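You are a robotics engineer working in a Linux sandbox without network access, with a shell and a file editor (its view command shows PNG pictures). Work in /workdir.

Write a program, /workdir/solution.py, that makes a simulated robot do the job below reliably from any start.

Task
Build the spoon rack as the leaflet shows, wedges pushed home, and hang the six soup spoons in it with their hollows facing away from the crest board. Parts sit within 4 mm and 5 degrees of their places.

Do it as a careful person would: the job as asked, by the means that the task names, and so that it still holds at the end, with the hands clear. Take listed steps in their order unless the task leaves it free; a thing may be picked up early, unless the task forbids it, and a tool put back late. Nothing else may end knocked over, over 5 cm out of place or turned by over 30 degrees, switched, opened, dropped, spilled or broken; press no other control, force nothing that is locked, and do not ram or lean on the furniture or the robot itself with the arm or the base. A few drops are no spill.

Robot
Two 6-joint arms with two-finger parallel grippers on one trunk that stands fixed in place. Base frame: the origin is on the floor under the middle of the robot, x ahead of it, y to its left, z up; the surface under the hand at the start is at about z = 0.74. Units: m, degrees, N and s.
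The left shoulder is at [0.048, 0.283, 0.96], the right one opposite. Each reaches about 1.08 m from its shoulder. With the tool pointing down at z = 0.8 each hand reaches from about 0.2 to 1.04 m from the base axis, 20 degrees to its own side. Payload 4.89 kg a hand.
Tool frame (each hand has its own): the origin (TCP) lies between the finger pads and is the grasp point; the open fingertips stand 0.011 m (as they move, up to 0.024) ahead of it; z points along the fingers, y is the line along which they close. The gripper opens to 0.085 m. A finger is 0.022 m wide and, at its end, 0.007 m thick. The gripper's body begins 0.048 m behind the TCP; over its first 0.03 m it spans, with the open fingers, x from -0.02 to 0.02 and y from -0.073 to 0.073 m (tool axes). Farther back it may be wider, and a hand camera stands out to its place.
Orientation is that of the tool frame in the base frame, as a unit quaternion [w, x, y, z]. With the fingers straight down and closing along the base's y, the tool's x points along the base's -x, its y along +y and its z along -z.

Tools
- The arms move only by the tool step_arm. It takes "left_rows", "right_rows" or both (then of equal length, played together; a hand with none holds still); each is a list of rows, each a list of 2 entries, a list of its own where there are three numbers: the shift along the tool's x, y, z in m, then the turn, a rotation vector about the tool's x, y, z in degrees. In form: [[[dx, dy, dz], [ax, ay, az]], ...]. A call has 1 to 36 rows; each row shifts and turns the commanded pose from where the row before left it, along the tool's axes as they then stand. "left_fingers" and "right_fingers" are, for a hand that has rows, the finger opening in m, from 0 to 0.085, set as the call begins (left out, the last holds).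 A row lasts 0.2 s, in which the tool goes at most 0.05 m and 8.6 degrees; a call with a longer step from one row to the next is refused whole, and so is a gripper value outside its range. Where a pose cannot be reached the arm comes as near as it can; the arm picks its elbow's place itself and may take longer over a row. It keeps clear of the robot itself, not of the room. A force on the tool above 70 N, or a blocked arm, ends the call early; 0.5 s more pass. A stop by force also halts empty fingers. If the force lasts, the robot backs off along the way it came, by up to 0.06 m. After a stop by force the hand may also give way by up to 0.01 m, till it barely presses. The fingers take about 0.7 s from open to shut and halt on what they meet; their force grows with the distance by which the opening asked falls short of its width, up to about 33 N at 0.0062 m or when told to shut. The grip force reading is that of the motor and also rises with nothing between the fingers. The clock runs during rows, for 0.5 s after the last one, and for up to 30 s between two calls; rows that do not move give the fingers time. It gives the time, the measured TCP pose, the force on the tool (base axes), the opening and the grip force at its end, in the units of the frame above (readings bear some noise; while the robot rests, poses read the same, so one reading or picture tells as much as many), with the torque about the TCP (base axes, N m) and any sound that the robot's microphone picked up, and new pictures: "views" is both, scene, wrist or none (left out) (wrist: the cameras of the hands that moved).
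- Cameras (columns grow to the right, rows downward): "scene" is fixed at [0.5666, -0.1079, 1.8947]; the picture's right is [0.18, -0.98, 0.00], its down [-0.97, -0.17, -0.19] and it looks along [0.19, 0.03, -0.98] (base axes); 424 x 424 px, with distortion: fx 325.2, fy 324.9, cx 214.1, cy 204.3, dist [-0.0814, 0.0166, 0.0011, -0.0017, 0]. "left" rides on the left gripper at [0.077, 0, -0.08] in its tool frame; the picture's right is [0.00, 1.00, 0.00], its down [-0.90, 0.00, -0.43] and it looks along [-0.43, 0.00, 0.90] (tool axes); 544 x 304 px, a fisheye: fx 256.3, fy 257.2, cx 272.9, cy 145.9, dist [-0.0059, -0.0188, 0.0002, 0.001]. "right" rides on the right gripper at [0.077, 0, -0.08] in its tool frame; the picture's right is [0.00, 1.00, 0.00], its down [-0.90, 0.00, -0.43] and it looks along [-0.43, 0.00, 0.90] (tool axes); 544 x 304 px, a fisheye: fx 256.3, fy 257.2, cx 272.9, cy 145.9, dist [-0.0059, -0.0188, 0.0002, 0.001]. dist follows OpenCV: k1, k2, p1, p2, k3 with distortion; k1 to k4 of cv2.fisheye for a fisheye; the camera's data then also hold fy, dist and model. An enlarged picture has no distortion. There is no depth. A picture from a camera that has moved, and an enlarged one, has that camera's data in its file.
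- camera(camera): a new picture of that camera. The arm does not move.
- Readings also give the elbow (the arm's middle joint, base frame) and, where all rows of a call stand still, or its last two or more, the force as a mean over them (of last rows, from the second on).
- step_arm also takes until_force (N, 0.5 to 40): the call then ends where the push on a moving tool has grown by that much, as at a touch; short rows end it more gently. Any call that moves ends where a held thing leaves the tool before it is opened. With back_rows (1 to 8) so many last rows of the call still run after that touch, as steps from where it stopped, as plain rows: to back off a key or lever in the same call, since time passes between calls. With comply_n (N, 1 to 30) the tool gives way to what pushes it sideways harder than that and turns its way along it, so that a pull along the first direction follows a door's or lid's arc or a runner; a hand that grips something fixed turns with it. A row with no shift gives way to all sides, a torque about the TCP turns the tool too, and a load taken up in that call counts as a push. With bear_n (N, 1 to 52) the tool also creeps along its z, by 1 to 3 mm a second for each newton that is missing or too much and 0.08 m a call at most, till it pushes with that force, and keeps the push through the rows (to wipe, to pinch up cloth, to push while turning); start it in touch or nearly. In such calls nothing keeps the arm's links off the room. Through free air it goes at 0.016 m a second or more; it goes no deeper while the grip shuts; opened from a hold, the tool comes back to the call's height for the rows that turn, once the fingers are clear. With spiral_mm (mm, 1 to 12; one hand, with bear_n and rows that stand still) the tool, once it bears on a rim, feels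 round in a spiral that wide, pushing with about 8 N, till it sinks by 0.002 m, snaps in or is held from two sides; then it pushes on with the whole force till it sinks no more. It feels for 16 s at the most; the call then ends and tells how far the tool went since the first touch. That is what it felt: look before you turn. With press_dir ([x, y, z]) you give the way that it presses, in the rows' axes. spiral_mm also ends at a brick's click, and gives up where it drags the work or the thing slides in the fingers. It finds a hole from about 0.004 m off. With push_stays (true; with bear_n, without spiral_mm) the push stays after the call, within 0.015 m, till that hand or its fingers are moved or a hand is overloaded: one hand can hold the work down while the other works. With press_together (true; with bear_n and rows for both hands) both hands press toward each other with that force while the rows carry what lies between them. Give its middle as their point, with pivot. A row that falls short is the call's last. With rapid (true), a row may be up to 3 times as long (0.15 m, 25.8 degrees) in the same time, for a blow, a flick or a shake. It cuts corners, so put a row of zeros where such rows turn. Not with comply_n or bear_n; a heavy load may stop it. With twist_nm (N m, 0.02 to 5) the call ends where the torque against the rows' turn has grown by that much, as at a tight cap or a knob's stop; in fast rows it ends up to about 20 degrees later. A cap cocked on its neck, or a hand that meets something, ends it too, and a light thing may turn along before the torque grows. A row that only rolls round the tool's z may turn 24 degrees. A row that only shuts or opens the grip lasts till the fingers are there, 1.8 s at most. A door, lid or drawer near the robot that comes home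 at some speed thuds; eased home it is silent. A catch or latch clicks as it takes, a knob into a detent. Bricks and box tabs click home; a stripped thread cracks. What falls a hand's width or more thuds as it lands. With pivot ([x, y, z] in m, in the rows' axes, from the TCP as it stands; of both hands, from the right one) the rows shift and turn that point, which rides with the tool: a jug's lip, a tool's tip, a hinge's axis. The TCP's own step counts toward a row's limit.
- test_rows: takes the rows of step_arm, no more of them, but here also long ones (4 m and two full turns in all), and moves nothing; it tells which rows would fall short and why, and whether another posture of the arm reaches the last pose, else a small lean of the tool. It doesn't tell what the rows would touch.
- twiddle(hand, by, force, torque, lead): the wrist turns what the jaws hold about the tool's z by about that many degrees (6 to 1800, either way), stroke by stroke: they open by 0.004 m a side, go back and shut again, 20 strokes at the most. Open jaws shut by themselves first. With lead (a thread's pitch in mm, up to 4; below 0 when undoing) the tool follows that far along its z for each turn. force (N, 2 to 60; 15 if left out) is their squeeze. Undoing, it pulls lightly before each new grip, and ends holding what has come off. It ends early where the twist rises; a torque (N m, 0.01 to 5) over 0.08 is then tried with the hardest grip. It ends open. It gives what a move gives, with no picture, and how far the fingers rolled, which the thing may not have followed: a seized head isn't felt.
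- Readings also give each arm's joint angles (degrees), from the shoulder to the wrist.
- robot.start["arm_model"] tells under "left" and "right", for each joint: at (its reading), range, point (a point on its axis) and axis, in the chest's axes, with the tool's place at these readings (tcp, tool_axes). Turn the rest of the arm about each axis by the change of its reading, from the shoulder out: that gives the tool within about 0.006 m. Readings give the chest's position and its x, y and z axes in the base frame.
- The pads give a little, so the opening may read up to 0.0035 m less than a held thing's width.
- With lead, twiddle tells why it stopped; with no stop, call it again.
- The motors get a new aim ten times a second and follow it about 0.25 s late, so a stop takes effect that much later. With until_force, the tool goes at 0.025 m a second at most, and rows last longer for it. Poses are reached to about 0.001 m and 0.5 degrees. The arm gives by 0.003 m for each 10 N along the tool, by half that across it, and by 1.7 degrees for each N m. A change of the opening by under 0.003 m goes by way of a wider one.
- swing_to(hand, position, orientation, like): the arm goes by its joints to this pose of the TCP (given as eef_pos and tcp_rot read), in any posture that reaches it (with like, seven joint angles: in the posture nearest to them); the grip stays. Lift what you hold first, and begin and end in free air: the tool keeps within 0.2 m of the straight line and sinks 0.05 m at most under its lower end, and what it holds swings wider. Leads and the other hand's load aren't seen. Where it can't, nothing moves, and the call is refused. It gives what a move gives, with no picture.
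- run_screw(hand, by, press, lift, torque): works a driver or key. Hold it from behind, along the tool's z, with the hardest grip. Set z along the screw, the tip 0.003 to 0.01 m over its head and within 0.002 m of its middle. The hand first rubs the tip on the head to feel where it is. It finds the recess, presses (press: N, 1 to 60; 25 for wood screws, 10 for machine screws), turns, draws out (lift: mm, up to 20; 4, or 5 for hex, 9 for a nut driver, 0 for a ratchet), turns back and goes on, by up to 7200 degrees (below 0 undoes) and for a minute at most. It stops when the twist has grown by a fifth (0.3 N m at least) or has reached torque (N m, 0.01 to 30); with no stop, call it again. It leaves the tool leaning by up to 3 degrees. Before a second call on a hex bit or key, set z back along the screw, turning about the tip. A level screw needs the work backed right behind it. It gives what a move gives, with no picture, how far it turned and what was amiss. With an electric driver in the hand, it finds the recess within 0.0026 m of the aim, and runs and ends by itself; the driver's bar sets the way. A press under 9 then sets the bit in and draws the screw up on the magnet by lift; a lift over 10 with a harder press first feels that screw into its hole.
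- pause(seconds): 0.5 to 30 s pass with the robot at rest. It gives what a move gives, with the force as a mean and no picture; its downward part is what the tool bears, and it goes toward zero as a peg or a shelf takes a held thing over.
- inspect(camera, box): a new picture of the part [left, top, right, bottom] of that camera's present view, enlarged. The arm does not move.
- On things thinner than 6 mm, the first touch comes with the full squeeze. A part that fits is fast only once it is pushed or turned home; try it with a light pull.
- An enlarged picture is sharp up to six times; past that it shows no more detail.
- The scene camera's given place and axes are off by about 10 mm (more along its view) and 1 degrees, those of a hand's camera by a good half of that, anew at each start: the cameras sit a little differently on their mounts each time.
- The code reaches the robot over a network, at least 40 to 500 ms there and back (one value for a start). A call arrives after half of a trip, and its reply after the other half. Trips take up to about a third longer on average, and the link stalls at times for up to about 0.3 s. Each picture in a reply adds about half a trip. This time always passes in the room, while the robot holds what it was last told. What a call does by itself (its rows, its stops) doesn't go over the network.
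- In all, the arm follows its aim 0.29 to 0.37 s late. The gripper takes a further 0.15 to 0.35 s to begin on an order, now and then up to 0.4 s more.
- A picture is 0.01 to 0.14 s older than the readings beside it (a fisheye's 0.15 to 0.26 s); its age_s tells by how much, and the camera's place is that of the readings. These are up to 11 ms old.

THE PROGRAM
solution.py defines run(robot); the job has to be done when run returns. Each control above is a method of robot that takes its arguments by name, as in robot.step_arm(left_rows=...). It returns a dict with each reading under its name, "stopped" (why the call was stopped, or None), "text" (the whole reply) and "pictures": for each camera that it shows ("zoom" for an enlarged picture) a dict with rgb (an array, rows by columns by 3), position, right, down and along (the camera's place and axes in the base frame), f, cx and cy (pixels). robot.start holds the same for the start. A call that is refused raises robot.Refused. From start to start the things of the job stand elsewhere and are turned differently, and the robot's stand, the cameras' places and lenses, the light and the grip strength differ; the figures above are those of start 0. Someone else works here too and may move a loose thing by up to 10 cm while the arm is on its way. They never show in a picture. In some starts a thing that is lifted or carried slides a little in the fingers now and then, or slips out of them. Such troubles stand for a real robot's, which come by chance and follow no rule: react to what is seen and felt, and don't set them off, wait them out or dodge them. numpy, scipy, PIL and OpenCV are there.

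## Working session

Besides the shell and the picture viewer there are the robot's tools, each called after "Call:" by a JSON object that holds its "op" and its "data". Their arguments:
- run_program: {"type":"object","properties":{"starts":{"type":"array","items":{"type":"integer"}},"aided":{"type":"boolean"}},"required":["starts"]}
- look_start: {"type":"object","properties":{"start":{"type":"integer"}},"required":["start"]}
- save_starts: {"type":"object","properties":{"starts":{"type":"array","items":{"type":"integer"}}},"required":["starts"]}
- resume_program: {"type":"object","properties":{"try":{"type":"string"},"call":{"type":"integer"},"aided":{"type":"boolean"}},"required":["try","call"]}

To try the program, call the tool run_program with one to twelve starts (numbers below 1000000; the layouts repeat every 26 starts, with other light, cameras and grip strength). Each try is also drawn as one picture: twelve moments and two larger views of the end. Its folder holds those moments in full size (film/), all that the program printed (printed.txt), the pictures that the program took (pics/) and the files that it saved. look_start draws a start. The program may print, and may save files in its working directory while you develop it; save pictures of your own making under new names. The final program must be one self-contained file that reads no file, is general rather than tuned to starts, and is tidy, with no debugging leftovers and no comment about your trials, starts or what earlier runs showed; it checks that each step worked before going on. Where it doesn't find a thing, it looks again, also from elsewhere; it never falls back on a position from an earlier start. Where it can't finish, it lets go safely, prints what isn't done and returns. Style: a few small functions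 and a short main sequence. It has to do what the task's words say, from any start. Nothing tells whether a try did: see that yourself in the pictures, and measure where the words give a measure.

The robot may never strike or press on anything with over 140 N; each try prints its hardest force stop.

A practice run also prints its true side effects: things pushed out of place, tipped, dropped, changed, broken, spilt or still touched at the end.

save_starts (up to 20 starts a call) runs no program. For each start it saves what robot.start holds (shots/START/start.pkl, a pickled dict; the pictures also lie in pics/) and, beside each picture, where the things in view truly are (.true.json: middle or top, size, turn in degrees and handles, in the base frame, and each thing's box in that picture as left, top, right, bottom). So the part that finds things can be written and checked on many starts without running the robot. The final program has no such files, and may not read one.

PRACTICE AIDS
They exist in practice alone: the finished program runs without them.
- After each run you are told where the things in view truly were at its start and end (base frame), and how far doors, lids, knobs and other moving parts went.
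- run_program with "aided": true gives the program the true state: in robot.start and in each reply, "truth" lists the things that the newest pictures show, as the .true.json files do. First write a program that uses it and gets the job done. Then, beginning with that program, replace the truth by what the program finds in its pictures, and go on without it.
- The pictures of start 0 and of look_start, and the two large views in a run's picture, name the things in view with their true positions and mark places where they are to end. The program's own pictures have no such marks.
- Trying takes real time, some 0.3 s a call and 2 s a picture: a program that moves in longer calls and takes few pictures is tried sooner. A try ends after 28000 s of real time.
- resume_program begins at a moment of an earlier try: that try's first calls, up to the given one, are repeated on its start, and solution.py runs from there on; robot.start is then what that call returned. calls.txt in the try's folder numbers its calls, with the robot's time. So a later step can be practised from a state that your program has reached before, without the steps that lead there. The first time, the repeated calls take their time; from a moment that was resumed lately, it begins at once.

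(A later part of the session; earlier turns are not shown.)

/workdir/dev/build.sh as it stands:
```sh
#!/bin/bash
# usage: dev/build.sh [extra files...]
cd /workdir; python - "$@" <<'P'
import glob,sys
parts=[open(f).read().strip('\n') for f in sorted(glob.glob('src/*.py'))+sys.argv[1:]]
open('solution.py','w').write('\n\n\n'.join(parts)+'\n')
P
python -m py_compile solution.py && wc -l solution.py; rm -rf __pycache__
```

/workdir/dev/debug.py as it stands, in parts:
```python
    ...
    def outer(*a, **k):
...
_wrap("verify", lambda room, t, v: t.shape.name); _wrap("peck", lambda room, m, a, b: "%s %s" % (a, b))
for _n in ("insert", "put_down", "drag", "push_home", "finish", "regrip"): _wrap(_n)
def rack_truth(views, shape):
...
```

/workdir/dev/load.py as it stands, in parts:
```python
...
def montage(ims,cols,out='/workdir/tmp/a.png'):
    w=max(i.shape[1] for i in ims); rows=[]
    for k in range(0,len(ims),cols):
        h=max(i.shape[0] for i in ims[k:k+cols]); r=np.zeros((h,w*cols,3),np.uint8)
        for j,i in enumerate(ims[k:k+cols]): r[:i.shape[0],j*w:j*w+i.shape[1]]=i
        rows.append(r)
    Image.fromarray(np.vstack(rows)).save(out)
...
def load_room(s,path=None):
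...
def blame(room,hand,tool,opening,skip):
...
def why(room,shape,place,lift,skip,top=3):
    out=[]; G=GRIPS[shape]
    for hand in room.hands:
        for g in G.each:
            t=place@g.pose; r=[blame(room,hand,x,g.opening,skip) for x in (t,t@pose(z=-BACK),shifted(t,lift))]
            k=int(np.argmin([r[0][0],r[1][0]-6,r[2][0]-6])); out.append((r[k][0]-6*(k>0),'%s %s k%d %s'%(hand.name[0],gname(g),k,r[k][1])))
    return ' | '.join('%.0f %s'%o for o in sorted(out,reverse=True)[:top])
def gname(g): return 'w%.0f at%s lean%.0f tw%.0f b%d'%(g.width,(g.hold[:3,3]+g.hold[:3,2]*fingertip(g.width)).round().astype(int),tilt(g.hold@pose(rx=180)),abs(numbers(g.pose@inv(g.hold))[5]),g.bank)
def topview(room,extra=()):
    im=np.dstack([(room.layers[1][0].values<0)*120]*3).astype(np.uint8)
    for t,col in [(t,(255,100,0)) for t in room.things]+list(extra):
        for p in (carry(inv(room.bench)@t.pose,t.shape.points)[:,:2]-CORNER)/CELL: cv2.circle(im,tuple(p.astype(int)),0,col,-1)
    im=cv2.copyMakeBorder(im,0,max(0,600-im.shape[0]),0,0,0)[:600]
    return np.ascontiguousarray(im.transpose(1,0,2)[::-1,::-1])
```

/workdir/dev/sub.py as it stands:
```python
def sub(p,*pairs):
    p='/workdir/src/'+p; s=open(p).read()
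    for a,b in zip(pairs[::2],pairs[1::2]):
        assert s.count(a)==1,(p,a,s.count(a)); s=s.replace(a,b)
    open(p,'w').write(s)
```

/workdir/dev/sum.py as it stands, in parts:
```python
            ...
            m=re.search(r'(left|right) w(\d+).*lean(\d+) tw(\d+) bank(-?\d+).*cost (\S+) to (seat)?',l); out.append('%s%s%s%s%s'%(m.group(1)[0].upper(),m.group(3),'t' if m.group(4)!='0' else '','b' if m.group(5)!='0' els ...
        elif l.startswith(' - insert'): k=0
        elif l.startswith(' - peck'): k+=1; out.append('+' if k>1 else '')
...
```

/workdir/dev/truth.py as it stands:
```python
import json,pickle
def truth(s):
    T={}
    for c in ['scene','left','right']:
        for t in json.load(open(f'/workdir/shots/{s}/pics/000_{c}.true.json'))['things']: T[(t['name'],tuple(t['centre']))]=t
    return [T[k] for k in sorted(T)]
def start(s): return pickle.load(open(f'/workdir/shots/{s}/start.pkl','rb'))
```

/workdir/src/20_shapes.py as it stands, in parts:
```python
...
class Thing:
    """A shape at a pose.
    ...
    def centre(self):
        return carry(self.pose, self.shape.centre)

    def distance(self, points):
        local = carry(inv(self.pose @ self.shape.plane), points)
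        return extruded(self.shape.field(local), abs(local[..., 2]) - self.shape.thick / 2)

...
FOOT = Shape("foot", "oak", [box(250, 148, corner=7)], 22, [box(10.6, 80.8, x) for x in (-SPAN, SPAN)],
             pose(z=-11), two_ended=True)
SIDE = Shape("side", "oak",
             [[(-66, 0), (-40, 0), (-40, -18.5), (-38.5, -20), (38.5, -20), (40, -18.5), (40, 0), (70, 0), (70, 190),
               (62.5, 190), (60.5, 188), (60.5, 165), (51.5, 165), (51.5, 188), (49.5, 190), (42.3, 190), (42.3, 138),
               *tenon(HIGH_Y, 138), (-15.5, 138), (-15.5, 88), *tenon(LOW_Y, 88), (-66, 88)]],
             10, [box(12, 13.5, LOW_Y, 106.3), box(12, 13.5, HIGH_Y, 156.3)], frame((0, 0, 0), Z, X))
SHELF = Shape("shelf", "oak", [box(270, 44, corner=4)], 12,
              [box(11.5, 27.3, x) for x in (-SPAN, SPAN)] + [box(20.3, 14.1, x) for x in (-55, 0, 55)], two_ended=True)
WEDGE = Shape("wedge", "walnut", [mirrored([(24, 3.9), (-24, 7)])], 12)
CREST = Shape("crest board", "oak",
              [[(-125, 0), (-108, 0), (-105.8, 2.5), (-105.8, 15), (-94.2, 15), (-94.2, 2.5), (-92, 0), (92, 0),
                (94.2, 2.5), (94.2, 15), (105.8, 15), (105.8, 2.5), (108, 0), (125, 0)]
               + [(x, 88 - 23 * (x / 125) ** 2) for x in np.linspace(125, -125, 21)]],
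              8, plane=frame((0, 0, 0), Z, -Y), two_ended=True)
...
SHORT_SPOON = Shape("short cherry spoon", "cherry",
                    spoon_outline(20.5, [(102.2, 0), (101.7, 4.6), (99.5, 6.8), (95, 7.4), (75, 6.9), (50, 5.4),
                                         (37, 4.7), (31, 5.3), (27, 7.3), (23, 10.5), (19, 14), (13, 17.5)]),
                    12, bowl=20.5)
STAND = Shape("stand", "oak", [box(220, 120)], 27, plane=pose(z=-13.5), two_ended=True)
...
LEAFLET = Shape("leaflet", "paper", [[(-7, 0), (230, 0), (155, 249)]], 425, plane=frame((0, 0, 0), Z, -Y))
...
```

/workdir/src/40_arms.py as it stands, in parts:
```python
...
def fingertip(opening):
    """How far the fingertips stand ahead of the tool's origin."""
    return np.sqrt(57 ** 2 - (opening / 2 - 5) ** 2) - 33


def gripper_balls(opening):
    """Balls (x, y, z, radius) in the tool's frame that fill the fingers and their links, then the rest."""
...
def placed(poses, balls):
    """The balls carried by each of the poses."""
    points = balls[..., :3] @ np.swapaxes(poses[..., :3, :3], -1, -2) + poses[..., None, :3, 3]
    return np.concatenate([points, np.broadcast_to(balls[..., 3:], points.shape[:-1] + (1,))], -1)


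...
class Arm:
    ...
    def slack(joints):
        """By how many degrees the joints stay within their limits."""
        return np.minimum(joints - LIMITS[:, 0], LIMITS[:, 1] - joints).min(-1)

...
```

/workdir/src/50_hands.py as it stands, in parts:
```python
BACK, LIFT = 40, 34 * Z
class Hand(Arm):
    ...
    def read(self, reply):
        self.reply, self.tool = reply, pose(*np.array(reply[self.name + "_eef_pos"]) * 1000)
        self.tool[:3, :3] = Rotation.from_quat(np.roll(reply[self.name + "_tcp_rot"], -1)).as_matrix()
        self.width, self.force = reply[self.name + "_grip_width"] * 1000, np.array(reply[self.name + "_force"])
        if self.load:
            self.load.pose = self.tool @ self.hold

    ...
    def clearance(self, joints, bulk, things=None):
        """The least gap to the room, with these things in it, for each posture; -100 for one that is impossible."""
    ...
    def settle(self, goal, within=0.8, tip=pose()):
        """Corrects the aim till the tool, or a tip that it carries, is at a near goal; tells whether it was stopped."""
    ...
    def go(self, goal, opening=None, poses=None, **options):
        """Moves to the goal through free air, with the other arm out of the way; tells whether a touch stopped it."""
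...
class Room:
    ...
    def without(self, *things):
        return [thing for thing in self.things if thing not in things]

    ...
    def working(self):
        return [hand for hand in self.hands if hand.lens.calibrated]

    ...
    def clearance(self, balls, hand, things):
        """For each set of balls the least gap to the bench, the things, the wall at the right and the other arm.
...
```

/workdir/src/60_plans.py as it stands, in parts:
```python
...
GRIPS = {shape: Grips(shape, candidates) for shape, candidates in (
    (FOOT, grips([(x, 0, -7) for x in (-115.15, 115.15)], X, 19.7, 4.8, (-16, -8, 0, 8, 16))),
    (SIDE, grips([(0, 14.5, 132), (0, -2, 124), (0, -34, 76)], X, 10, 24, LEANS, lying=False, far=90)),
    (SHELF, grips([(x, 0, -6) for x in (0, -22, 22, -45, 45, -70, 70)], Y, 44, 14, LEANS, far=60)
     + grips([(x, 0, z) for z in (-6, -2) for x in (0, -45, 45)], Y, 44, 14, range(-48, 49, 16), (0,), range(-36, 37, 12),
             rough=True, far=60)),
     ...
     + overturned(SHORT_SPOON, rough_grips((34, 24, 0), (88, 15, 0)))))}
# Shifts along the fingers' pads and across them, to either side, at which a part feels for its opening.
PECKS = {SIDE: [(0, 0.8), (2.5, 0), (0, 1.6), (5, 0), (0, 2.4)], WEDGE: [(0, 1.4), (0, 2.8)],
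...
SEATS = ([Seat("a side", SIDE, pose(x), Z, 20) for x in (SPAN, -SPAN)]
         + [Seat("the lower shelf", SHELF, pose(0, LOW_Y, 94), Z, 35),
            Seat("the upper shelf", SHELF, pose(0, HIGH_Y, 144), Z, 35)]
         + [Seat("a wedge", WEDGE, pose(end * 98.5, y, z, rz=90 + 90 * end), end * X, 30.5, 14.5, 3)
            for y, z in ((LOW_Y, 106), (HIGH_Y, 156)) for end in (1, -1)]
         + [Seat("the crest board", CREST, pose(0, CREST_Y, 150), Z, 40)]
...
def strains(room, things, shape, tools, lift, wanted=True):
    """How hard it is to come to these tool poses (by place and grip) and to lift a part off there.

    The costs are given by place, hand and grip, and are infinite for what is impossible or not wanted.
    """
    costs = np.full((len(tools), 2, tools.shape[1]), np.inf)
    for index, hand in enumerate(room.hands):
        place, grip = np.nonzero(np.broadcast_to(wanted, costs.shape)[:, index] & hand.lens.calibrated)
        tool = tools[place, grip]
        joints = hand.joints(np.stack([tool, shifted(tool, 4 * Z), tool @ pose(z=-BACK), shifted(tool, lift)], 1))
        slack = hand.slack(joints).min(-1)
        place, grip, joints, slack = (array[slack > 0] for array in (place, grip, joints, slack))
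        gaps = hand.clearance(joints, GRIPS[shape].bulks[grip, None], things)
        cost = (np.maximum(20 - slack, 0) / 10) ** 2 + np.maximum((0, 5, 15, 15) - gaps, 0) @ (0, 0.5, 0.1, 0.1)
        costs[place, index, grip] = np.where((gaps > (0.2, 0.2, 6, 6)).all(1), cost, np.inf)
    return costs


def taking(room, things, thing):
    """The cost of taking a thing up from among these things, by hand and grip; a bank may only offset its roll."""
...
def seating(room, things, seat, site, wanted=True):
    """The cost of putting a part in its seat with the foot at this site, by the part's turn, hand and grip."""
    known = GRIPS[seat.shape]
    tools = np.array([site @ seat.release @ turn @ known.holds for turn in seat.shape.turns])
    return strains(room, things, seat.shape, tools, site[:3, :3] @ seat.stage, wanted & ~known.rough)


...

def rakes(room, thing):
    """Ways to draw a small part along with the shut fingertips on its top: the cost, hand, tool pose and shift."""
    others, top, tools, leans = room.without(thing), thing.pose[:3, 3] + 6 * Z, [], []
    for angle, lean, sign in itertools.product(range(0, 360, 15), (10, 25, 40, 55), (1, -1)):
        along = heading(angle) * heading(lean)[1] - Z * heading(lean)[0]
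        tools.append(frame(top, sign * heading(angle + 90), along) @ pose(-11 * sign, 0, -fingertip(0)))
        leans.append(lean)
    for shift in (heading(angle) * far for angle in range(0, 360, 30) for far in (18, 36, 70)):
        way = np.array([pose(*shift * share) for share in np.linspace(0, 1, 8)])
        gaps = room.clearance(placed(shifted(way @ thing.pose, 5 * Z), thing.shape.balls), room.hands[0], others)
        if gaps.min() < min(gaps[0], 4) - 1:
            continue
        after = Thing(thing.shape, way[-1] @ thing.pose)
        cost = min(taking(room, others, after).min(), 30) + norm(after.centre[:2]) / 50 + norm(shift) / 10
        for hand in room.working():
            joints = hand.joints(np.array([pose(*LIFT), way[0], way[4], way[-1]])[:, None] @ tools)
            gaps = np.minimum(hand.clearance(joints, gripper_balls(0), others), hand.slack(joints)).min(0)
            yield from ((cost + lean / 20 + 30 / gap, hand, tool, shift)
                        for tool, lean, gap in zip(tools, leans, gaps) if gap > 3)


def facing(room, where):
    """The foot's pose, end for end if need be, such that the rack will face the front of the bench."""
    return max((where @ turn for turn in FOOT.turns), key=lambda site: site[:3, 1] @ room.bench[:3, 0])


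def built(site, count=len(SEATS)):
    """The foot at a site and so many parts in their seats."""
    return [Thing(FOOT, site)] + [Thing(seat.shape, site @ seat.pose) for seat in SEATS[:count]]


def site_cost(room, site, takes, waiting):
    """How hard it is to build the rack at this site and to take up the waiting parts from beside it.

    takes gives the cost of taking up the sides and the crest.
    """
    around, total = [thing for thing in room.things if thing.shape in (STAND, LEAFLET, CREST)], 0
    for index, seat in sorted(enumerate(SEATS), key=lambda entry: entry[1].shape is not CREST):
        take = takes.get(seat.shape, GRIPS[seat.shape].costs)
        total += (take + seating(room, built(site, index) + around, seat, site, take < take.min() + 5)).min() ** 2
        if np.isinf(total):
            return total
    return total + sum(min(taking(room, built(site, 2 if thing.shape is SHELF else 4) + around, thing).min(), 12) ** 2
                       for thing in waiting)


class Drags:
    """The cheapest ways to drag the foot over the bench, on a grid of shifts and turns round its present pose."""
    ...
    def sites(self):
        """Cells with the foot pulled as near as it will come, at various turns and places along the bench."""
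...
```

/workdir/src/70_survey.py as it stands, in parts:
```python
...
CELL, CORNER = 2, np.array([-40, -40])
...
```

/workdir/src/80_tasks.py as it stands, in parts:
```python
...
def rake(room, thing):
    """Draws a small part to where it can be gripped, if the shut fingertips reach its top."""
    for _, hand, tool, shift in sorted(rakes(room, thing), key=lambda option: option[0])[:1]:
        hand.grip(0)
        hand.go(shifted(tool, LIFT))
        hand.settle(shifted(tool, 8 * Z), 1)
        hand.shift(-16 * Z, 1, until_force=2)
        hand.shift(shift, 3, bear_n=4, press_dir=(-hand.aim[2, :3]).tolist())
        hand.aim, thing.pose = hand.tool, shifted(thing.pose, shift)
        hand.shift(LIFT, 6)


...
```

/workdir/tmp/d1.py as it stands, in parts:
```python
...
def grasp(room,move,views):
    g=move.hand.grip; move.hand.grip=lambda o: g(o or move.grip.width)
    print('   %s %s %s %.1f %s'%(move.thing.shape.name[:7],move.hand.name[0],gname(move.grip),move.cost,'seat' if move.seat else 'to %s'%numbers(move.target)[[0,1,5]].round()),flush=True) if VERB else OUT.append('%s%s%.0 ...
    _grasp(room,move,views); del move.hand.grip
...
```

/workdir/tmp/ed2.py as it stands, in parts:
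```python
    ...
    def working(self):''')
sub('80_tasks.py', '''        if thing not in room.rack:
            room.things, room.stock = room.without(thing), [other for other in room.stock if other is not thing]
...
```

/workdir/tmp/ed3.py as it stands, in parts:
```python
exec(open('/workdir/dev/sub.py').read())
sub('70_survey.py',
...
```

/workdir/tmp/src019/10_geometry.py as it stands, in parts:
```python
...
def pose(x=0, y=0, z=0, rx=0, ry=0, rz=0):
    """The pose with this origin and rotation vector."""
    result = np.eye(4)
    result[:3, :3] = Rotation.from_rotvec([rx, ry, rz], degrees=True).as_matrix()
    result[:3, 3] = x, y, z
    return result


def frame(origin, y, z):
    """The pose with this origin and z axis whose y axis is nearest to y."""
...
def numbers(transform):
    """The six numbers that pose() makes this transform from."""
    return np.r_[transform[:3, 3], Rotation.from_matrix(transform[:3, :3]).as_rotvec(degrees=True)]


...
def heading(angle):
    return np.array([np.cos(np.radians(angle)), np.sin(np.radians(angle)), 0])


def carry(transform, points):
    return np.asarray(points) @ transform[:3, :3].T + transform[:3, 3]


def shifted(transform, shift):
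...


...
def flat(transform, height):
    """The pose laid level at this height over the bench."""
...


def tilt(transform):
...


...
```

```bash
cd /workdir && sed -i 's/g(o or move.grip.width)/g(o or move.grip.width+.5)/' tmp/d1.py && ls runs/019_start33/room_rev* && cat > tmp/k1.py <<'E'
exec(open('/workdir/dev/load.py').read())
for s,f,shape in ((3,'019_start29/room_review632.pkl',SHORT_SPOON),(7,sys.argv[1],WEDGE)):
    room=load_room(s,'/workdir/runs/'+f)
    t=max([t for t in room.things if t.shape is shape and not t.seat],key=lambda t:t.centre[0])
    t.pose=flat(t.pose,6)
    for d in ((0,0,0),(-1,0,0),(1,0,0)):
        u=Thing(shape,shifted(t.pose,np.array(d))); c=taking(room,room.without(t),u)
        print(s,u.centre,[(round(c.ravel()[i],1),gname(GRIPS[shape].each[i%c.shape[1]])) for i in np.argsort(c.ravel())[:3]])
    t0=time.time(); o=sorted(rakes(room,t),key=lambda o:o[0])
    print(len(o),'%.0fs'%(time.time()-t0),[(round(c,1),h.name,round(tilt(T@pose(rx=180))),s.round(),T[:3,2].round(1)) for c,h,T,s in o[:2]])
E
export OMP_NUM_THREADS=1 OPENBLAS_NUM_THREADS=1; python tmp/k1.py $(ls runs/019_start33/room_rev* | sed -n 2p | cut -d/ -f2-)
```

```text
runs/019_start33/room_review222.pkl
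runs/019_start33/room_review360.pkl
runs/019_start33/room_review387.pkl
runs/019_start33/room_review415.pkl
runs/019_start33/room_review442.pkl
3 [ 958.42 -310.28  746.  ] [(np.float64(inf), 'w25 at[33  0 -3] lean10 tw0 b0'), (np.float64(inf), 'w25 at[33  0 -3] lean10 tw0 b0'), (np.float64(inf), 'w25 at[33  0 -5] lean0 tw0 b0')]
3 [ 957.42 -310.28  746.  ] [(np.float64(inf), 'w25 at[33  0 -3] lean10 tw0 b0'), (np.float64(inf), 'w25 at[33  0 -3] lean10 tw0 b0'), (np.float64(inf), 'w25 at[33  0 -5] lean0 tw0 b0')]
3 [ 959.42 -310.28  746.  ] [(np.float64(8.6), 'w24 at[33  0 -3] lean12 tw57 b0'), (np.float64(8.8), 'w24 at[34  0 -5] lean0 tw57 b0'), (np.float64(8.9), 'w24 at[33  0 -3] lean12 tw57 b0')]
589 3s [(np.float64(27.7), 'right', 10, array([16., -9.,  0.]), array([ 0.2,  0. , -1. ])), (np.float64(27.7), 'right', 10, array([16., -9.,  0.]), array([ 0.2,  0. , -1. ]))]
7 [1066.74   81.06  746.  ] [(np.float64(inf), 'w13 at[-20   0  -4] lean0 tw0 b0'), (np.float64(inf), 'w13 at[-20   0  -4] lean0 tw0 b0'), (np.float64(inf), 'w13 at[-20   0  -2] lean10 tw0 b0')]
7 [1065.74   81.06  746.  ] [(np.float64(inf), 'w13 at[-20   0  -4] lean0 tw0 b0'), (np.float64(inf), 'w13 at[-20   0  -4] lean0 tw0 b0'), (np.float64(inf), 'w13 at[-20   0  -2] lean10 tw0 b0')]
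7 [1067.74   81.06  746.  ] [(np.float64(inf), 'w13 at[-20   0  -4] lean0 tw0 b0'), (np.float64(inf), 'w13 at[-20   0  -4] lean0 tw0 b0'), (np.float64(inf), 'w13 at[-20   0  -2] lean10 tw0 b0')]
0 1s []
```

```bash
cd /workdir && cat > tmp/k2.py <<'E'
exec(open('/workdir/dev/load.py').read())
room=load_room(3,'/workdir/runs/019_start29/room_review632.pkl')
t=max([t for t in room.things if t.shape is SHORT_SPOON and not t.seat],key=lambda t:t.centre[0]); t.pose=shifted(flat(t.pose,6),X)
c=taking(room,room.without(t),t); G=GRIPS[SHORT_SPOON]; i=c.argmin()%c.shape[1]; b=placed(t.pose@G.poses[i],G.bulks[i])
g=np.min([o.distance(b[:,:3]) for o in room.without(t)],0)-b[:,3]; print([(k,round(float(g[k]),1),b[k].round().tolist()) for k in np.argsort(g)[:4]])
im=[topview(room,[(t,(0,255,0))])]
for p in (carry(inv(room.bench),b[b[:,3]<1,:3])[:,:2]-CORNER)/CELL: cv2.circle(im[0],(int(599-p[1]),int(im[0].shape[0]-1-p[0])),1,(255,255,0),-1)
for f in ('room_review360.pkl','room_review222.pkl','room.pkl'):
    room=load_room(7,'/workdir/runs/019_start33/'+f)
    t=max([t for t in room.things if t.shape is WEDGE and not t.seat],key=lambda t:t.centre[0]); t.pose=flat(t.pose,6)
    top=t.pose[:3,3]+6*Z; out=[]
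    for angle,lean,sign in itertools.product(range(0,360,15),(10,25,40,55,65),(1,-1)):
        along=heading(angle)*heading(lean)[1]-Z*heading(lean)[0]; T=frame(top,sign*heading(angle+90),along)@pose(-11*sign,0,-fingertip(0))
        for h in room.hands: out.append((*blame(room,h,T,0,[t]),h.name,angle,lean,sign))
    print(f,len(list(rakes(room,t))),[(round(o[0]),)+o[1:] for o in sorted(out,reverse=True)[:4]])
    if f=='room_review360.pkl': im.append(topview(room))
montage(im,2)
E
export OMP_NUM_THREADS=1 OPENBLAS_NUM_THREADS=1; python tmp/k2.py
```

```text
[(np.int64(23), 0.3, [932.0, -350.0, 754.0, 0.0]), (np.int64(24), 0.3, [929.0, -357.0, 754.0, 0.0]), (np.int64(60), 0.4, [937.0, -344.0, 745.0, 0.0]), (np.int64(63), 0.6, [940.0, -342.0, 749.0, 4.0])]
room_review360.pkl 0 [(-39, 'crest board4 ball12(r46) sl9', 'left', 315, 55, 1), (-39, 'crest board4 ball12(r46) sl9', 'left', 315, 55, -1), (-40, 'side2 ball64(r44) sl17', 'left', 345, 65, 1), (-40, 'stand1 ball18(r46) sl6', 'left', 315, 65, 1)]
room_review222.pkl 0 [(-38, 'crest board4 ball12(r46) sl10', 'left', 315, 55, 1), (-38, 'crest board4 ball12(r46) sl10', 'left', 315, 55, -1), (-40, 'side2 ball64(r44) sl18', 'left', 345, 65, 1), (-40, 'stand1 ball18(r46) sl7', 'left', 315, 65, 1)]
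room.pkl 0 [(-29, 'side3 ball13(r46) sl11', 'left', 0, 65, 1), (-38, 'side3 ball13(r46) sl12', 'left', 0, 55, 1), (-39, 'side2 ball14(r46) sl10', 'left', 315, 55, 1), (-39, 'side2 ball14(r46) sl10', 'left', 315, 55, -1)]
```

View /workdir/tmp/a.png

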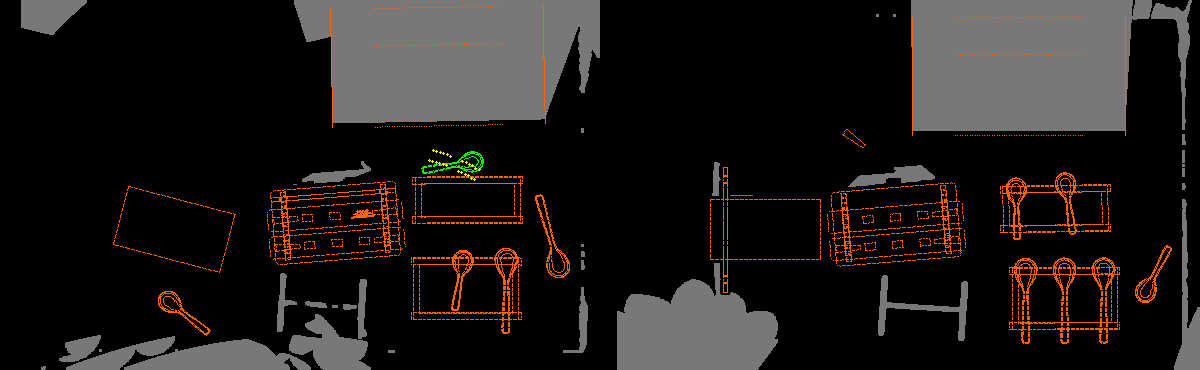

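```bash
cd /workdir && cat > tmp/k3.py <<'E'
exec(open('/workdir/dev/load.py').read())
for s,f,f2 in ((7,'019_start33/room.pkl','019_start33/room_review222.pkl'),(3,'019_start29/room.pkl','019_start29/room_review214.pkl')):
    site=load_room(s,'/workdir/runs/'+f2).rack[0].pose
    room=load_room(s,'/workdir/runs/'+f)
    t=max([t for t in room.things if t.shape is WEDGE and not t.seat],key=lambda t:t.centre[0]); t.pose=flat(t.pose,6)
    print(s,'wedge',numbers(t.pose).round(),'site',numbers(site).round(),'stand',numbers(room.stock[0].pose).round())
    near,far=sorted([x for x in room.things if x.shape is SIDE],key=lambda x:x.centre[1]); base=[x for x in room.things if x.shape in (STAND,CREST,LEAFLET)]
    for name,things in (('a',[near,far]+built(site,0)),('b',[far]+built(site,1)),('c',[near]+built(site,1)),('d',built(site,2)),('none',built(site,1))):
        room.things=base+things+[t]; c=taking(room,room.things,t); i=c.argmin()%c.shape[1]
        o=sorted(rakes(room,t),key=lambda o:o[0])
        print('  ',name,round(c.min(),1),gname(GRIPS[WEDGE].each[i]),'rakes',len(o),[(round(c,1),round(tilt(T@pose(rx=180))),s.round()) for c,h,T,s in o[:1]], why(room,WEDGE,t.pose,LIFT,[t],1))
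E
export OMP_NUM_THREADS=1 OPENBLAS_NUM_THREADS=1; python tmp/k3.py
```

```text
7 wedge [1066.   82.  746.   -0.   -0. -126.] site [896.  -2. 762.  -0.  -0. -85.] stand [885. 260. 767.   0.   0. -90.]
   a inf w13 at[-20   0  -4] lean0 tw0 b0 rakes 0 [] -39 l w10 at[6 0 3] lean45 tw57 b0 k0 side3 ball13(r46) sl9
   b inf w13 at[-20   0  -4] lean0 tw0 b0 rakes 0 [] -37 l w10 at[6 0 3] lean45 tw57 b0 k2 side3 ball11(r46) sl12
   c inf w13 at[-20   0  -4] lean0 tw0 b0 rakes 0 [] -37 l w48 at[0 8 4] lean52 tw16 b0 k2 side3 ball14(r46) sl19
   d inf w13 at[-20   0  -4] lean0 tw0 b0 rakes 0 [] -11 l w48 at[0 6 3] lean45 tw0 b0 k0 crest board1 ball11(r46) sl5
   none 5.4 w48 at[0 5 2] lean40 tw16 b0 rakes 0 [] -9 l w10 at[6 0 3] lean45 tw57 b0 k0 foot3 ball69(r25) sl9
3 wedge [1065.   81.  746.   -0.   -0. -111.] site [844. -75. 762.   0.  -0. -85.] stand [ 831.  247.  767.   -0.    0. -105.]
   a inf w13 at[-20   0  -4] lean0 tw0 b0 rakes 0 [] -44 l w48 at[0 8 4] lean52 tw8 b0 k2 side4 ball13(r46) sl6
   b inf w13 at[-20   0  -4] lean0 tw0 b0 rakes 0 [] -41 l w48 at[0 5 2] lean40 tw0 b0 k1 side3 ball13(r46) sl24
   c inf w13 at[-20   0  -4] lean0 tw0 b0 rakes 0 [] -24 l w48 at[0 6 3] lean45 tw16 b0 k2 side3 ball18(r46) sl9
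   d 5.2 w48 at[0 5 2] lean40 tw8 b0 rakes 0 [] 4 l w48 at[0 6 3] lean45 tw16 b0 k2 side5 ball66(r50) sl9
   none 4.2 w48 at[0 6 3] lean45 tw16 b0 rakes 0 [] 5 l w48 at[0 6 3] lean45 tw16 b0 k0 bench ball23(r0) sl5
```

```bash
cd /workdir && cat > tmp/k4.py <<'E'
exec(open('/workdir/dev/load.py').read())
room=load_room(7,'/workdir/runs/019_start33/room.pkl')
t=max([t for t in room.things if t.shape is WEDGE and not t.seat],key=lambda t:t.centre[0]); t.pose=flat(t.pose,6)
takes={shape:np.max([taking(room,room.things,x) for x in room.things if x.shape is shape],0) for shape in (SIDE,CREST)}
around=[x for x in room.things if x.shape in (STAND,LEAFLET,CREST)]
D=Drags(room); print('foot',numbers(room.rack[0].pose).round()); rows=[]
for cell in D.sites():
    site=facing(room,D.places[cell]); w=[taking(room,built(site,k)+around,t).min() for k in (2,4)]
    if np.isfinite(w[0]):
        c=[(takes.get(seat.shape,GRIPS[seat.shape].costs)+seating(room,built(site,i)+around,seat,site)).min() for i,seat in enumerate(SEATS)]
        rows.append((np.isinf(c).sum(),numbers(site)[[0,1,5]].round(),np.round(w,1),np.round(c).tolist()))
print(len(D.sites()),len(rows))
for r in sorted(rows,key=lambda r:r[0])[:12]: print(*r)
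E
export OMP_NUM_THREADS=1 OPENBLAS_NUM_THREADS=1; time python tmp/k4.py
```

```text
foot [945. -23. 762.   0.   0.  93.]
107 2
1 [873. -63. -95.] [5.9 8.6] [0.0, 0.0, 0.0, 0.0, 1.0, 1.0, 0.0, 0.0, inf, 0.0, 0.0, 0.0, 0.0, 0.0, 1.0]
1 [881. -63. -99.] [6.1 inf] [0.0, 0.0, 0.0, 0.0, 1.0, 1.0, 0.0, 4.0, inf, 0.0, 0.0, 0.0, 0.0, 0.0, 1.0]
real	0m20.822s
user	0m20.458s
sys	0m0.397s
```

```bash
cd /workdir && cat > tmp/k5.py <<'E'
exec(open('/workdir/tmp/k4.py').read().split('D=Drags')[0])
seat=SEATS[8]; G=GRIPS[CREST]
print('takes',[(room.hands[h].name[0],gname(G.each[i]),round(takes[CREST][h,i],1)) for h,i in np.argwhere(np.isfinite(takes[CREST])) if h==1][:5], np.isfinite(takes[CREST]).sum(1))
for y in (-20,-35,-50,-63,-75):
  for x in (873,896):
    row=[]
    for a in (-100,-95,-90,-85,-80,-75):
        site=pose(x,y,762,rz=a); w=taking(room,built(site,2)+around,t).min(); p=seating(room,built(site,8)+around,seat,site)
        row.append('%4.0f/%3.0f(%3.0f %3.0f)'%(w,(takes[CREST]+p).min(),p[:,0].min(),p[:,1].min()))
    print(x,y,*row)
E
export OMP_NUM_THREADS=1 OPENBLAS_NUM_THREADS=1; time python tmp/k5.py
```

```text
takes [] [70  0]
873 -20  inf/inf(inf   0)  inf/inf(inf   0)  inf/  2(  1   0)  inf/  1(  0 inf)  inf/  1(  0 inf)  inf/  1(  0 inf)
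896 -20  inf/inf(inf   0)  inf/inf(inf   0)  inf/inf(  3   3)  inf/  2(  1 inf)  inf/  1(  0 inf)  inf/  1(  0 inf)
873 -35  inf/inf(inf   0)  inf/inf(inf   0)  inf/  2(  1   0)  inf/  1(  0 inf)  inf/  1(  0 inf)  inf/  1(  0 inf)
896 -35  inf/inf(inf   0)  inf/inf(inf   0)  inf/inf(  3   3)  inf/  2(  1 inf)  inf/  1(  0 inf)  inf/  1(  0 inf)
873 -50  inf/inf(inf   0)  inf/inf(inf   0)  inf/  3(  1   0)  inf/  1(  0 inf)  inf/  1(  0 inf)  inf/  1(  0 inf)
896 -50  inf/inf(inf   0)  inf/inf(inf   0)  inf/inf(  3   3)  inf/  3(  1 inf)  inf/  2(  0 inf)  inf/  1(  0 inf)
873 -63    5/inf(inf   0)    6/inf(inf   0)    6/  3(  1   0)    5/  2(  0 inf)    6/  1(  0 inf)    6/  1(  0 inf)
896 -63  inf/inf(inf   0)  inf/inf(inf   0)  inf/inf(  3   3)  inf/  3(  1 inf)  inf/  2(  0 inf)    6/  1(  0 inf)
873 -75    4/inf(inf   0)    5/inf(inf   0)    5/  4(  1   0)    5/  2(  0 inf)    5/  1(  0 inf)    5/  1(  0 inf)
896 -75    5/inf(inf   0)    6/inf(inf   0)    6/inf(  4   3)    6/  3(  1 inf)    6/  2(  0 inf)    5/  1(  0 inf)
real	0m10.712s
user	0m10.682s
sys	0m0.307s
```

```bash
cd /workdir && cat > tmp/k6.py <<'E'
exec(open('/workdir/tmp/k4.py').read().split('D=Drags')[0])
D=Drags(room)
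print([tuple(numbers(facing(room,D.places[c]))[[0,1,5]].round().astype(int).tolist()) for c in D.sites() if D.places[c][1,3]<-35])
montage([topview(room,[(Thing(FOOT,pose(896,-75,762,rz=-85)),(0,255,0))])],1)
E
export OMP_NUM_THREADS=1 OPENBLAS_NUM_THREADS=1; time python tmp/k6.py
```

```text
[(873, -63, -95), (881, -43, -95), (881, -43, -91), (881, -63, -91), (881, -53, -99), (881, -63, -99), (889, -53, -103), (889, -43, -87), (889, -63, -87), (897, -53, -107), (897, -43, -83), (897, -63, -83), (905, -53, -111), (905, -63, -79), (905, -53, -79), (913, -53, -115), (913, -43, -75), (921, -43, -119), (921, -53, -123), (921, -43, -71), (921, -53, -67), (929, -53, -127), (929, -43, -63), (937, -63, -103), (937, -43, -131), (937, -43, -135), (953, -63, -107), (969, -63, -111)]
real	0m10.782s
user	0m10.655s
sys	0m0.355s
```

View /workdir/tmp/a.png

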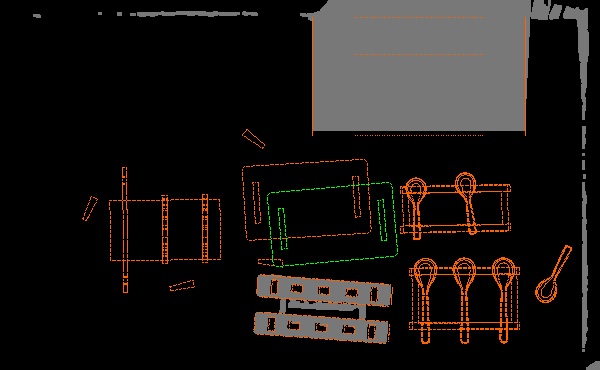

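```bash
cd /workdir && python - <<'E'
import re
s=open('src/60_plans.py').read()
a=s.index('def rakes('); b=s.index('def facing(room')
s=s[:a]+'''def rakes(room, thing):
    """Ways to draw a small part along with the shut fingertips on its top: the cost, hand, tool pose and shift."""
    others, shut, tools = room.without(thing), gripper_balls(0), []
    spots = carry(thing.pose, np.outer((0, 50, 85) if thing.shape.bowl else (0, 18, -18), X)) + 6 * Z
    for spot, angle, lean, sign in itertools.product(spots, range(0, 360, 6), (10, 25, *range(32, 57, 3)), (1, -1)):
        along = heading(angle) * heading(lean)[1] - Z * heading(lean)[0]
        tools.append(frame(spot, sign * heading(angle + 90), along) @ pose(-11 * sign, 0, -fingertip(0)))
    for hand in room.working():
        gaps = hand.clearance(hand.joints(shifted(np.array(tools), 2 * Z)), shut, others)
        best = np.array(tools)[np.argsort(-gaps)[:40]]
        for shift in (heading(angle) * far for angle in range(0, 360, 30) for far in (18, 36, 70) if gaps.max() > 3):
            way = np.array([pose(*shift * share) for share in np.linspace(0, 1, 8)])
            swept = room.clearance(placed(shifted(way @ thing.pose, 5 * Z), thing.shape.balls), hand, others)
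            joints = hand.joints(np.array([pose(*LIFT), way[0], way[4], way[-1]])[:, None] @ best)
            least = np.minimum(hand.clearance(joints, shut, others), hand.slack(joints) + 3).min(0)
            if swept.min() > min(swept[0], 4) - 1 and least.max() > 3:
                after = Thing(thing.shape, way[-1] @ thing.pose)
                cost = min(taking(room, others, after).min(), 30) + norm(after.centre[:2]) / 50 + norm(shift) / 10
                yield cost + 30 / least.max(), hand, best[least.argmax()], shift


'''+s[b:]
open('src/60_plans.py','w').write(s)
E
export OMP_NUM_THREADS=1 OPENBLAS_NUM_THREADS=1; time python tmp/k3.py | cut -c1-130;  python tmp/k1.py 019_start33/room_review360.pkl | grep -v "^[37] \["
```

```text
7 wedge [1066.   82.  746.   -0.   -0. -126.] site [896.  -2. 762.  -0.  -0. -85.] stand [885. 260. 767.   0.   0. -90.]
   a inf w13 at[-20   0  -4] lean0 tw0 b0 rakes 0 [] -39 l w10 at[6 0 3] lean45 tw57 b0 k0 side3 ball13(r46) sl9
   b inf w13 at[-20   0  -4] lean0 tw0 b0 rakes 0 [] -37 l w10 at[6 0 3] lean45 tw57 b0 k2 side3 ball11(r46) sl12
   c inf w13 at[-20   0  -4] lean0 tw0 b0 rakes 0 [] -37 l w48 at[0 8 4] lean52 tw16 b0 k2 side3 ball14(r46) sl19
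   d inf w13 at[-20   0  -4] lean0 tw0 b0 rakes 0 [] -11 l w48 at[0 6 3] lean45 tw0 b0 k0 crest board1 ball11(r46) sl5
   none 5.4 w48 at[0 5 2] lean40 tw16 b0 rakes 22 [(np.float64(27.4), 41, array([-18.,   0.,   0.]))] -9 l w10 at[6 0 3] lean45 tw
3 wedge [1065.   81.  746.   -0.   -0. -111.] site [844. -75. 762.   0.  -0. -85.] stand [ 831.  247.  767.   -0.    0. -105.]
   a inf w13 at[-20   0  -4] lean0 tw0 b0 rakes 0 [] -44 l w48 at[0 8 4] lean52 tw8 b0 k2 side4 ball13(r46) sl6
   b inf w13 at[-20   0  -4] lean0 tw0 b0 rakes 0 [] -41 l w48 at[0 5 2] lean40 tw0 b0 k1 side3 ball13(r46) sl24
   c inf w13 at[-20   0  -4] lean0 tw0 b0 rakes 0 [] -24 l w48 at[0 6 3] lean45 tw16 b0 k2 side3 ball18(r46) sl9
   d 5.2 w48 at[0 5 2] lean40 tw8 b0 rakes 18 [(np.float64(29.1), 41, array([-18.,   0.,   0.]))] 4 l w48 at[0 6 3] lean45 tw16 b0
   none 4.2 w48 at[0 6 3] lean45 tw16 b0 rakes 20 [(np.float64(27.0), 44, array([-18.,   0.,   0.]))] 5 l w48 at[0 6 3] lean45 tw1
18 5s [(np.float64(27.2), 'right', 25, array([16., -9.,  0.]), array([ 0.4, -0.2, -0.9])), (np.float64(27.2), 'right', 10, array([18.,  0.,  0.]), array([ 0.2,  0.1, -1. ]))]
0 1s []
real	0m59.739s
user	0m59.418s
sys	0m0.387s
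```

```bash
cd /workdir && cat > tmp/k7.py <<'E'
exec(open('/workdir/tmp/k4.py').read().split('D=Drags')[0])
tools=[]; info=[]; hand=room.hands[0]
for x,angle,lean,sign in itertools.product((0,18,-18),range(0,360,6),(10,25,*range(32,70,3)),(1,-1)):
    along=heading(angle)*heading(lean)[1]-Z*heading(lean)[0]
    tools.append(frame(carry(t.pose,x*X)+8*Z,sign*heading(angle+90),along)@pose(-11*sign,0,-fingertip(0))); info.append((x,angle,lean,sign))
tools=np.array(tools); J=hand.joints(tools)
for x,y,a in ((896,-2,-85),(889,-23,-87),(881,-43,-91),(889,-43,-87),(897,-43,-83),(913,-43,-75),(881,-63,-91),(889,-63,-87),(897,-63,-83),(905,-63,-79)):
    site=pose(x,y,762,rz=a); room.things=built(site,4)+around+[t]
    g=np.minimum(hand.clearance(J,gripper_balls(0),room.without(t)),hand.slack(J)+3); i=g.argmax()
    print(x,y,a,'rake gap %.0f'%g[i],info[i],blame(room,hand,tools[i],0,[t]),len(list(rakes(room,t))),'take %.1f'%taking(room,room.things,t).min(),'site %.0f'%site_cost(room,site,takes,[]))
E
export OMP_NUM_THREADS=1 OPENBLAS_NUM_THREADS=1; time python tmp/k7.py
```

```text
896 -2 -85 rake gap -5 (0, 318, 44, 1) (np.float64(-101.93936068109069), 'reach j2=6') 0 take inf site 7
889 -23 -87 rake gap -0 (18, 312, 44, 1) (np.float64(-101.88997943534336), 'reach j2=6') 0 take inf site 8
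881 -43 -91 rake gap 5 (0, 330, 41, 1) (np.float64(9.173076409353747), 'stand5 ball69(r25) sl3') 0 take inf site 28
889 -43 -87 rake gap 4 (0, 330, 41, 1) (np.float64(9.173076409353747), 'stand5 ball69(r25) sl3') 0 take inf site 10
897 -43 -83 rake gap 3 (0, 330, 41, 1) (np.float64(9.173076409353747), 'stand5 ball69(r25) sl3') 0 take inf site 18
913 -43 -75 rake gap 3 (0, 330, 41, 1) (np.float64(9.173076409353747), 'stand5 ball69(r25) sl3') 0 take inf site inf
881 -63 -91 rake gap 8 (0, 336, 41, 1) (np.float64(11.579549195667276), 'stand5 ball69(r25) sl5') 10 take inf site 40
889 -63 -87 rake gap 8 (0, 336, 41, 1) (np.float64(11.579549195667276), 'stand5 ball69(r25) sl5') 10 take inf site 13
897 -63 -83 rake gap 7 (0, 336, 41, 1) (np.float64(11.579549195667276), 'stand5 ball69(r25) sl5') 10 take inf site 25
905 -63 -79 rake gap 7 (0, 336, 41, 1) (np.float64(11.579549195667276), 'stand5 ball69(r25) sl5') 10 take inf site inf
real	0m26.244s
user	0m26.248s
sys	0m0.221s
```

```bash
cd /workdir && python - <<'E'
s=open('src/60_plans.py').read()
a=s.index('def rakes('); b=s.index('def facing(room')
s=s[:a]+'''def touches(things, thing, hand):
    """The roomiest tool poses at which the shut fingertips touch a small part's top, and the gap at the first of them."""
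    spots = carry(thing.pose, np.outer((0, 50, 85) if thing.shape.bowl else (0, 18, -18), X)) + 8 * Z
    tools = np.concatenate([shifted(TOUCHES, spot) for spot in spots])
    gaps = hand.clearance(hand.joints(tools), gripper_balls(0), things)
    gaps = np.minimum(gaps, hand.slack(hand.joints(tools)) + 3)
    return tools[np.argsort(-gaps)[:40]], gaps.max()


def rakes(room, thing):
    """Ways to draw a small part along with the shut fingertips on its top: the cost, hand, tool pose and shift."""
    others = room.without(thing)
    for hand in room.working():
        tools, gap = touches(others, thing, hand)
        for shift in (heading(angle) * far for angle in range(0, 360, 30) for far in (18, 36, 70) if gap > 2):
            way = np.array([pose(*shift * share) for share in np.linspace(0, 1, 8)])
            swept = room.clearance(placed(shifted(way @ thing.pose, 5 * Z), thing.shape.balls), hand, others)
            joints = hand.joints(np.array([pose(z=20), way[0], way[4], way[-1]])[:, None] @ tools)
            gaps = np.minimum(hand.clearance(joints, gripper_balls(0), others), hand.slack(joints) + 3).min(0)
            if swept.min() > min(swept[0], 4) - 1 and gaps.max() > 2:
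                after = Thing(thing.shape, way[-1] @ thing.pose)
                cost = min(taking(room, others, after).min(), 30) + norm(after.centre[:2]) / 50 + norm(shift) / 10
                yield cost + 30 / gaps.max(), hand, tools[gaps.argmax()], shift


'''+s[b:]
open('src/60_plans.py','w').write(s)
exec(open('/workdir/dev/sub.py').read())
sub('60_plans.py','# Shifts along the fingers', '''# Tool poses at which the lowest corner of the shut fingertips is at the origin.
TOUCHES = np.array([pose(rz=angle) @ pose(ry=180 + lean) @ pose(-11 * np.sign(lean), 0, -fingertip(0))
                    for angle in range(0, 360, 6) for lean in np.outer((10, 25, *range(32, 57, 3)), (1, -1)).ravel()])
# Shifts along the fingers''',
'(gaps > (0.2, 0.2, 6, 6))', '(gaps > (0.2, 1.5, 6, 6))',
'''    return total + sum(min(taking(room, built(site, 2 if thing.shape is SHELF else 4) + around, thing).min(), 12) ** 2
                       for thing in waiting)
''', '''    for thing in waiting:
        things = built(site, 2 if thing.shape is SHELF else 4) + around
        take = min(taking(room, things, thing).min(), 16)
        if take == 16 and thing.shape is WEDGE:
            take = np.clip(12 - max(touches(things, thing, hand)[1] for hand in room.working()) / 2, 7, 16)
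        total += take ** 2
    return total
''')
sub('80_tasks.py','''        hand.go(shifted(tool, LIFT))
        hand.settle(shifted(tool, 8 * Z), 1)
''','''        hand.go(shifted(tool, 20 * Z))
        hand.settle(shifted(tool, 6 * Z), 1)
''', '''        hand.aim, thing.pose = hand.tool, shifted(thing.pose, shift)
        hand.shift(LIFT, 6)
''','''        hand.aim, thing.pose = hand.tool, shifted(thing.pose, shift)
        hand.shift(20 * Z, 5)
''')
E
cat > tmp/k8.py <<'E'
exec(open('/workdir/dev/load.py').read())
print([placed(T,gripper_balls(0))[:,2].__sub__(gripper_balls(0)[:,3]).min().round(2) for T in TOUCHES[:6]])
E
export OMP_NUM_THREADS=1 OPENBLAS_NUM_THREADS=1; python tmp/k8.py; (python tmp/d1.py q 7 1 8 11 12 14 16 17 18 19 0 2 4 > tmp/o1.txt 2>&1 &  python tmp/d1.py q 3 13 20 21 22 23 24 25 5 6 9 10 15 > tmp/o2.txt 2>&1 &) ; sleep 330; cat tmp/o1.txt tmp/o2.txt | grep -v "^the rack" | cut -c1-600
```

```text
[np.float64(-3.82), np.float64(-3.82), np.float64(-9.3), np.float64(-9.3), np.float64(-11.66), np.float64(-11.66)]
7 sim1095 cpu183 shR27> weL4> foR0> siR1 siL0 shR0 shR0 weR1 weL1 weL4> weR0 {rake [(np.float64(39.5), 'left', 32, array([-18.,  31.,   0.]))] 1s} weL5> weL0 crL3 loR0 loR0 loR2 shL0 shR3> shL0 shR7> shL1
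3 sim1069 cpu245 shR30> foR0> siR0 siL0 shR0 shR0 weR1 weL1 weL3> weR0 weL8> weL0 crL1 loR0 loR5> loL0 loR7> loL0 shR0 shL0 {rake [(np.float64(27.3), 'right', 10, array([18.,  0.,  0.]))] 6s} shR6> shR1
```

```bash
cd /workdir && pkill -f tmp/d1.py; sed -i 's/pose(-11 \* np.sign(lean), 0/pose(11 * np.sign(lean), 0/' src/60_plans.py; export OMP_NUM_THREADS=1 OPENBLAS_NUM_THREADS=1; python tmp/k8.py; (python tmp/d1.py q 7 1 8 11 12 14 17 > tmp/o1.txt 2>&1 &  python tmp/d1.py q 13 16 20 21 22 23 24 25 > tmp/o2.txt 2>&1 &) ; sleep 560; cat tmp/o1.txt tmp/o2.txt | grep -v "^the rack" | cut -c1-600
```

```text
[np.float64(0.0), np.float64(0.0), np.float64(0.0), np.float64(0.0), np.float64(0.0), np.float64(0.0)]
7 sim1097 cpu198 shR27> weL4> foR0> siR1 siL0 shR0 shR0 weR1 weL1 weL4> weR0 {rake [(np.float64(30.6), 'left', 41, array([-31.,  18.,   0.]))] 2s} weL5> weL0 crL3 loR0 loR0 loR2 shL0 shR3> shL0 shR7> shL1
1 sim824 cpu143 siL0 siL0 shL0 shL0 weL1 weL1 weL0 weL2 crL0 loL0 loL0 loL3> loL0 shL0 shL0 shL4> shL1
not in the rack: a wedge
8 sim809 cpu115 siL0 siL0 shR0 shR0 weR2 weL1 weL3> weR0 [a wedge was not found] [a wedge was not found] crL2 loR0 loR0 loL1 shR0 shR0 shR6> shR1
13 sim925 cpu211 weR5> weR4> siR0 siR0 shR0 shR0 weR1 weR1 weR0 weR3> weR0 crR0 loR0 loR0 loR6> loR0 shR0 shR2> shR0 shR4> shR1
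16 sim840 cpu140 siL0 siL0 shL0 shL0 weL1 weL2 weL3> weL0 weL5> weL0 crL0 loL0 loL0 loL0 shL0 shL1 shL4> shL1
20 sim1104 cpu188 foR0> siR1 siL0 shR0 shL0 weR1 weL1 weL3> weR0 weL3> weL0 crL2 loR0 loR5> loL0 loR7> loL0 shR3> shL0 shR4> shL0 shR5> shR1
```

```bash
cd /workdir && pkill -f tmp/d1.py; cat tmp/o1.txt tmp/o2.txt | grep -v "^the rack" | tail -n +4 | grep -E "^(11|12|21|22)" | cut -c1-400; sed -i 's/for _n in ("insert", "put_down"/for _n in ("rake", "insert", "put_down"/' dev/debug.py; sed -i "s/        elif l.startswith(' - insert'): k=0/        elif l.startswith(' - insert'): k=0\n        elif l.startswith(' - rake'): out.append('{rake}')\n        elif l.startswith(' - regrip'): out.append('g')/" dev/sum.py; dev/build.sh dev/debug.py
```

```text
2024 solution.py
```

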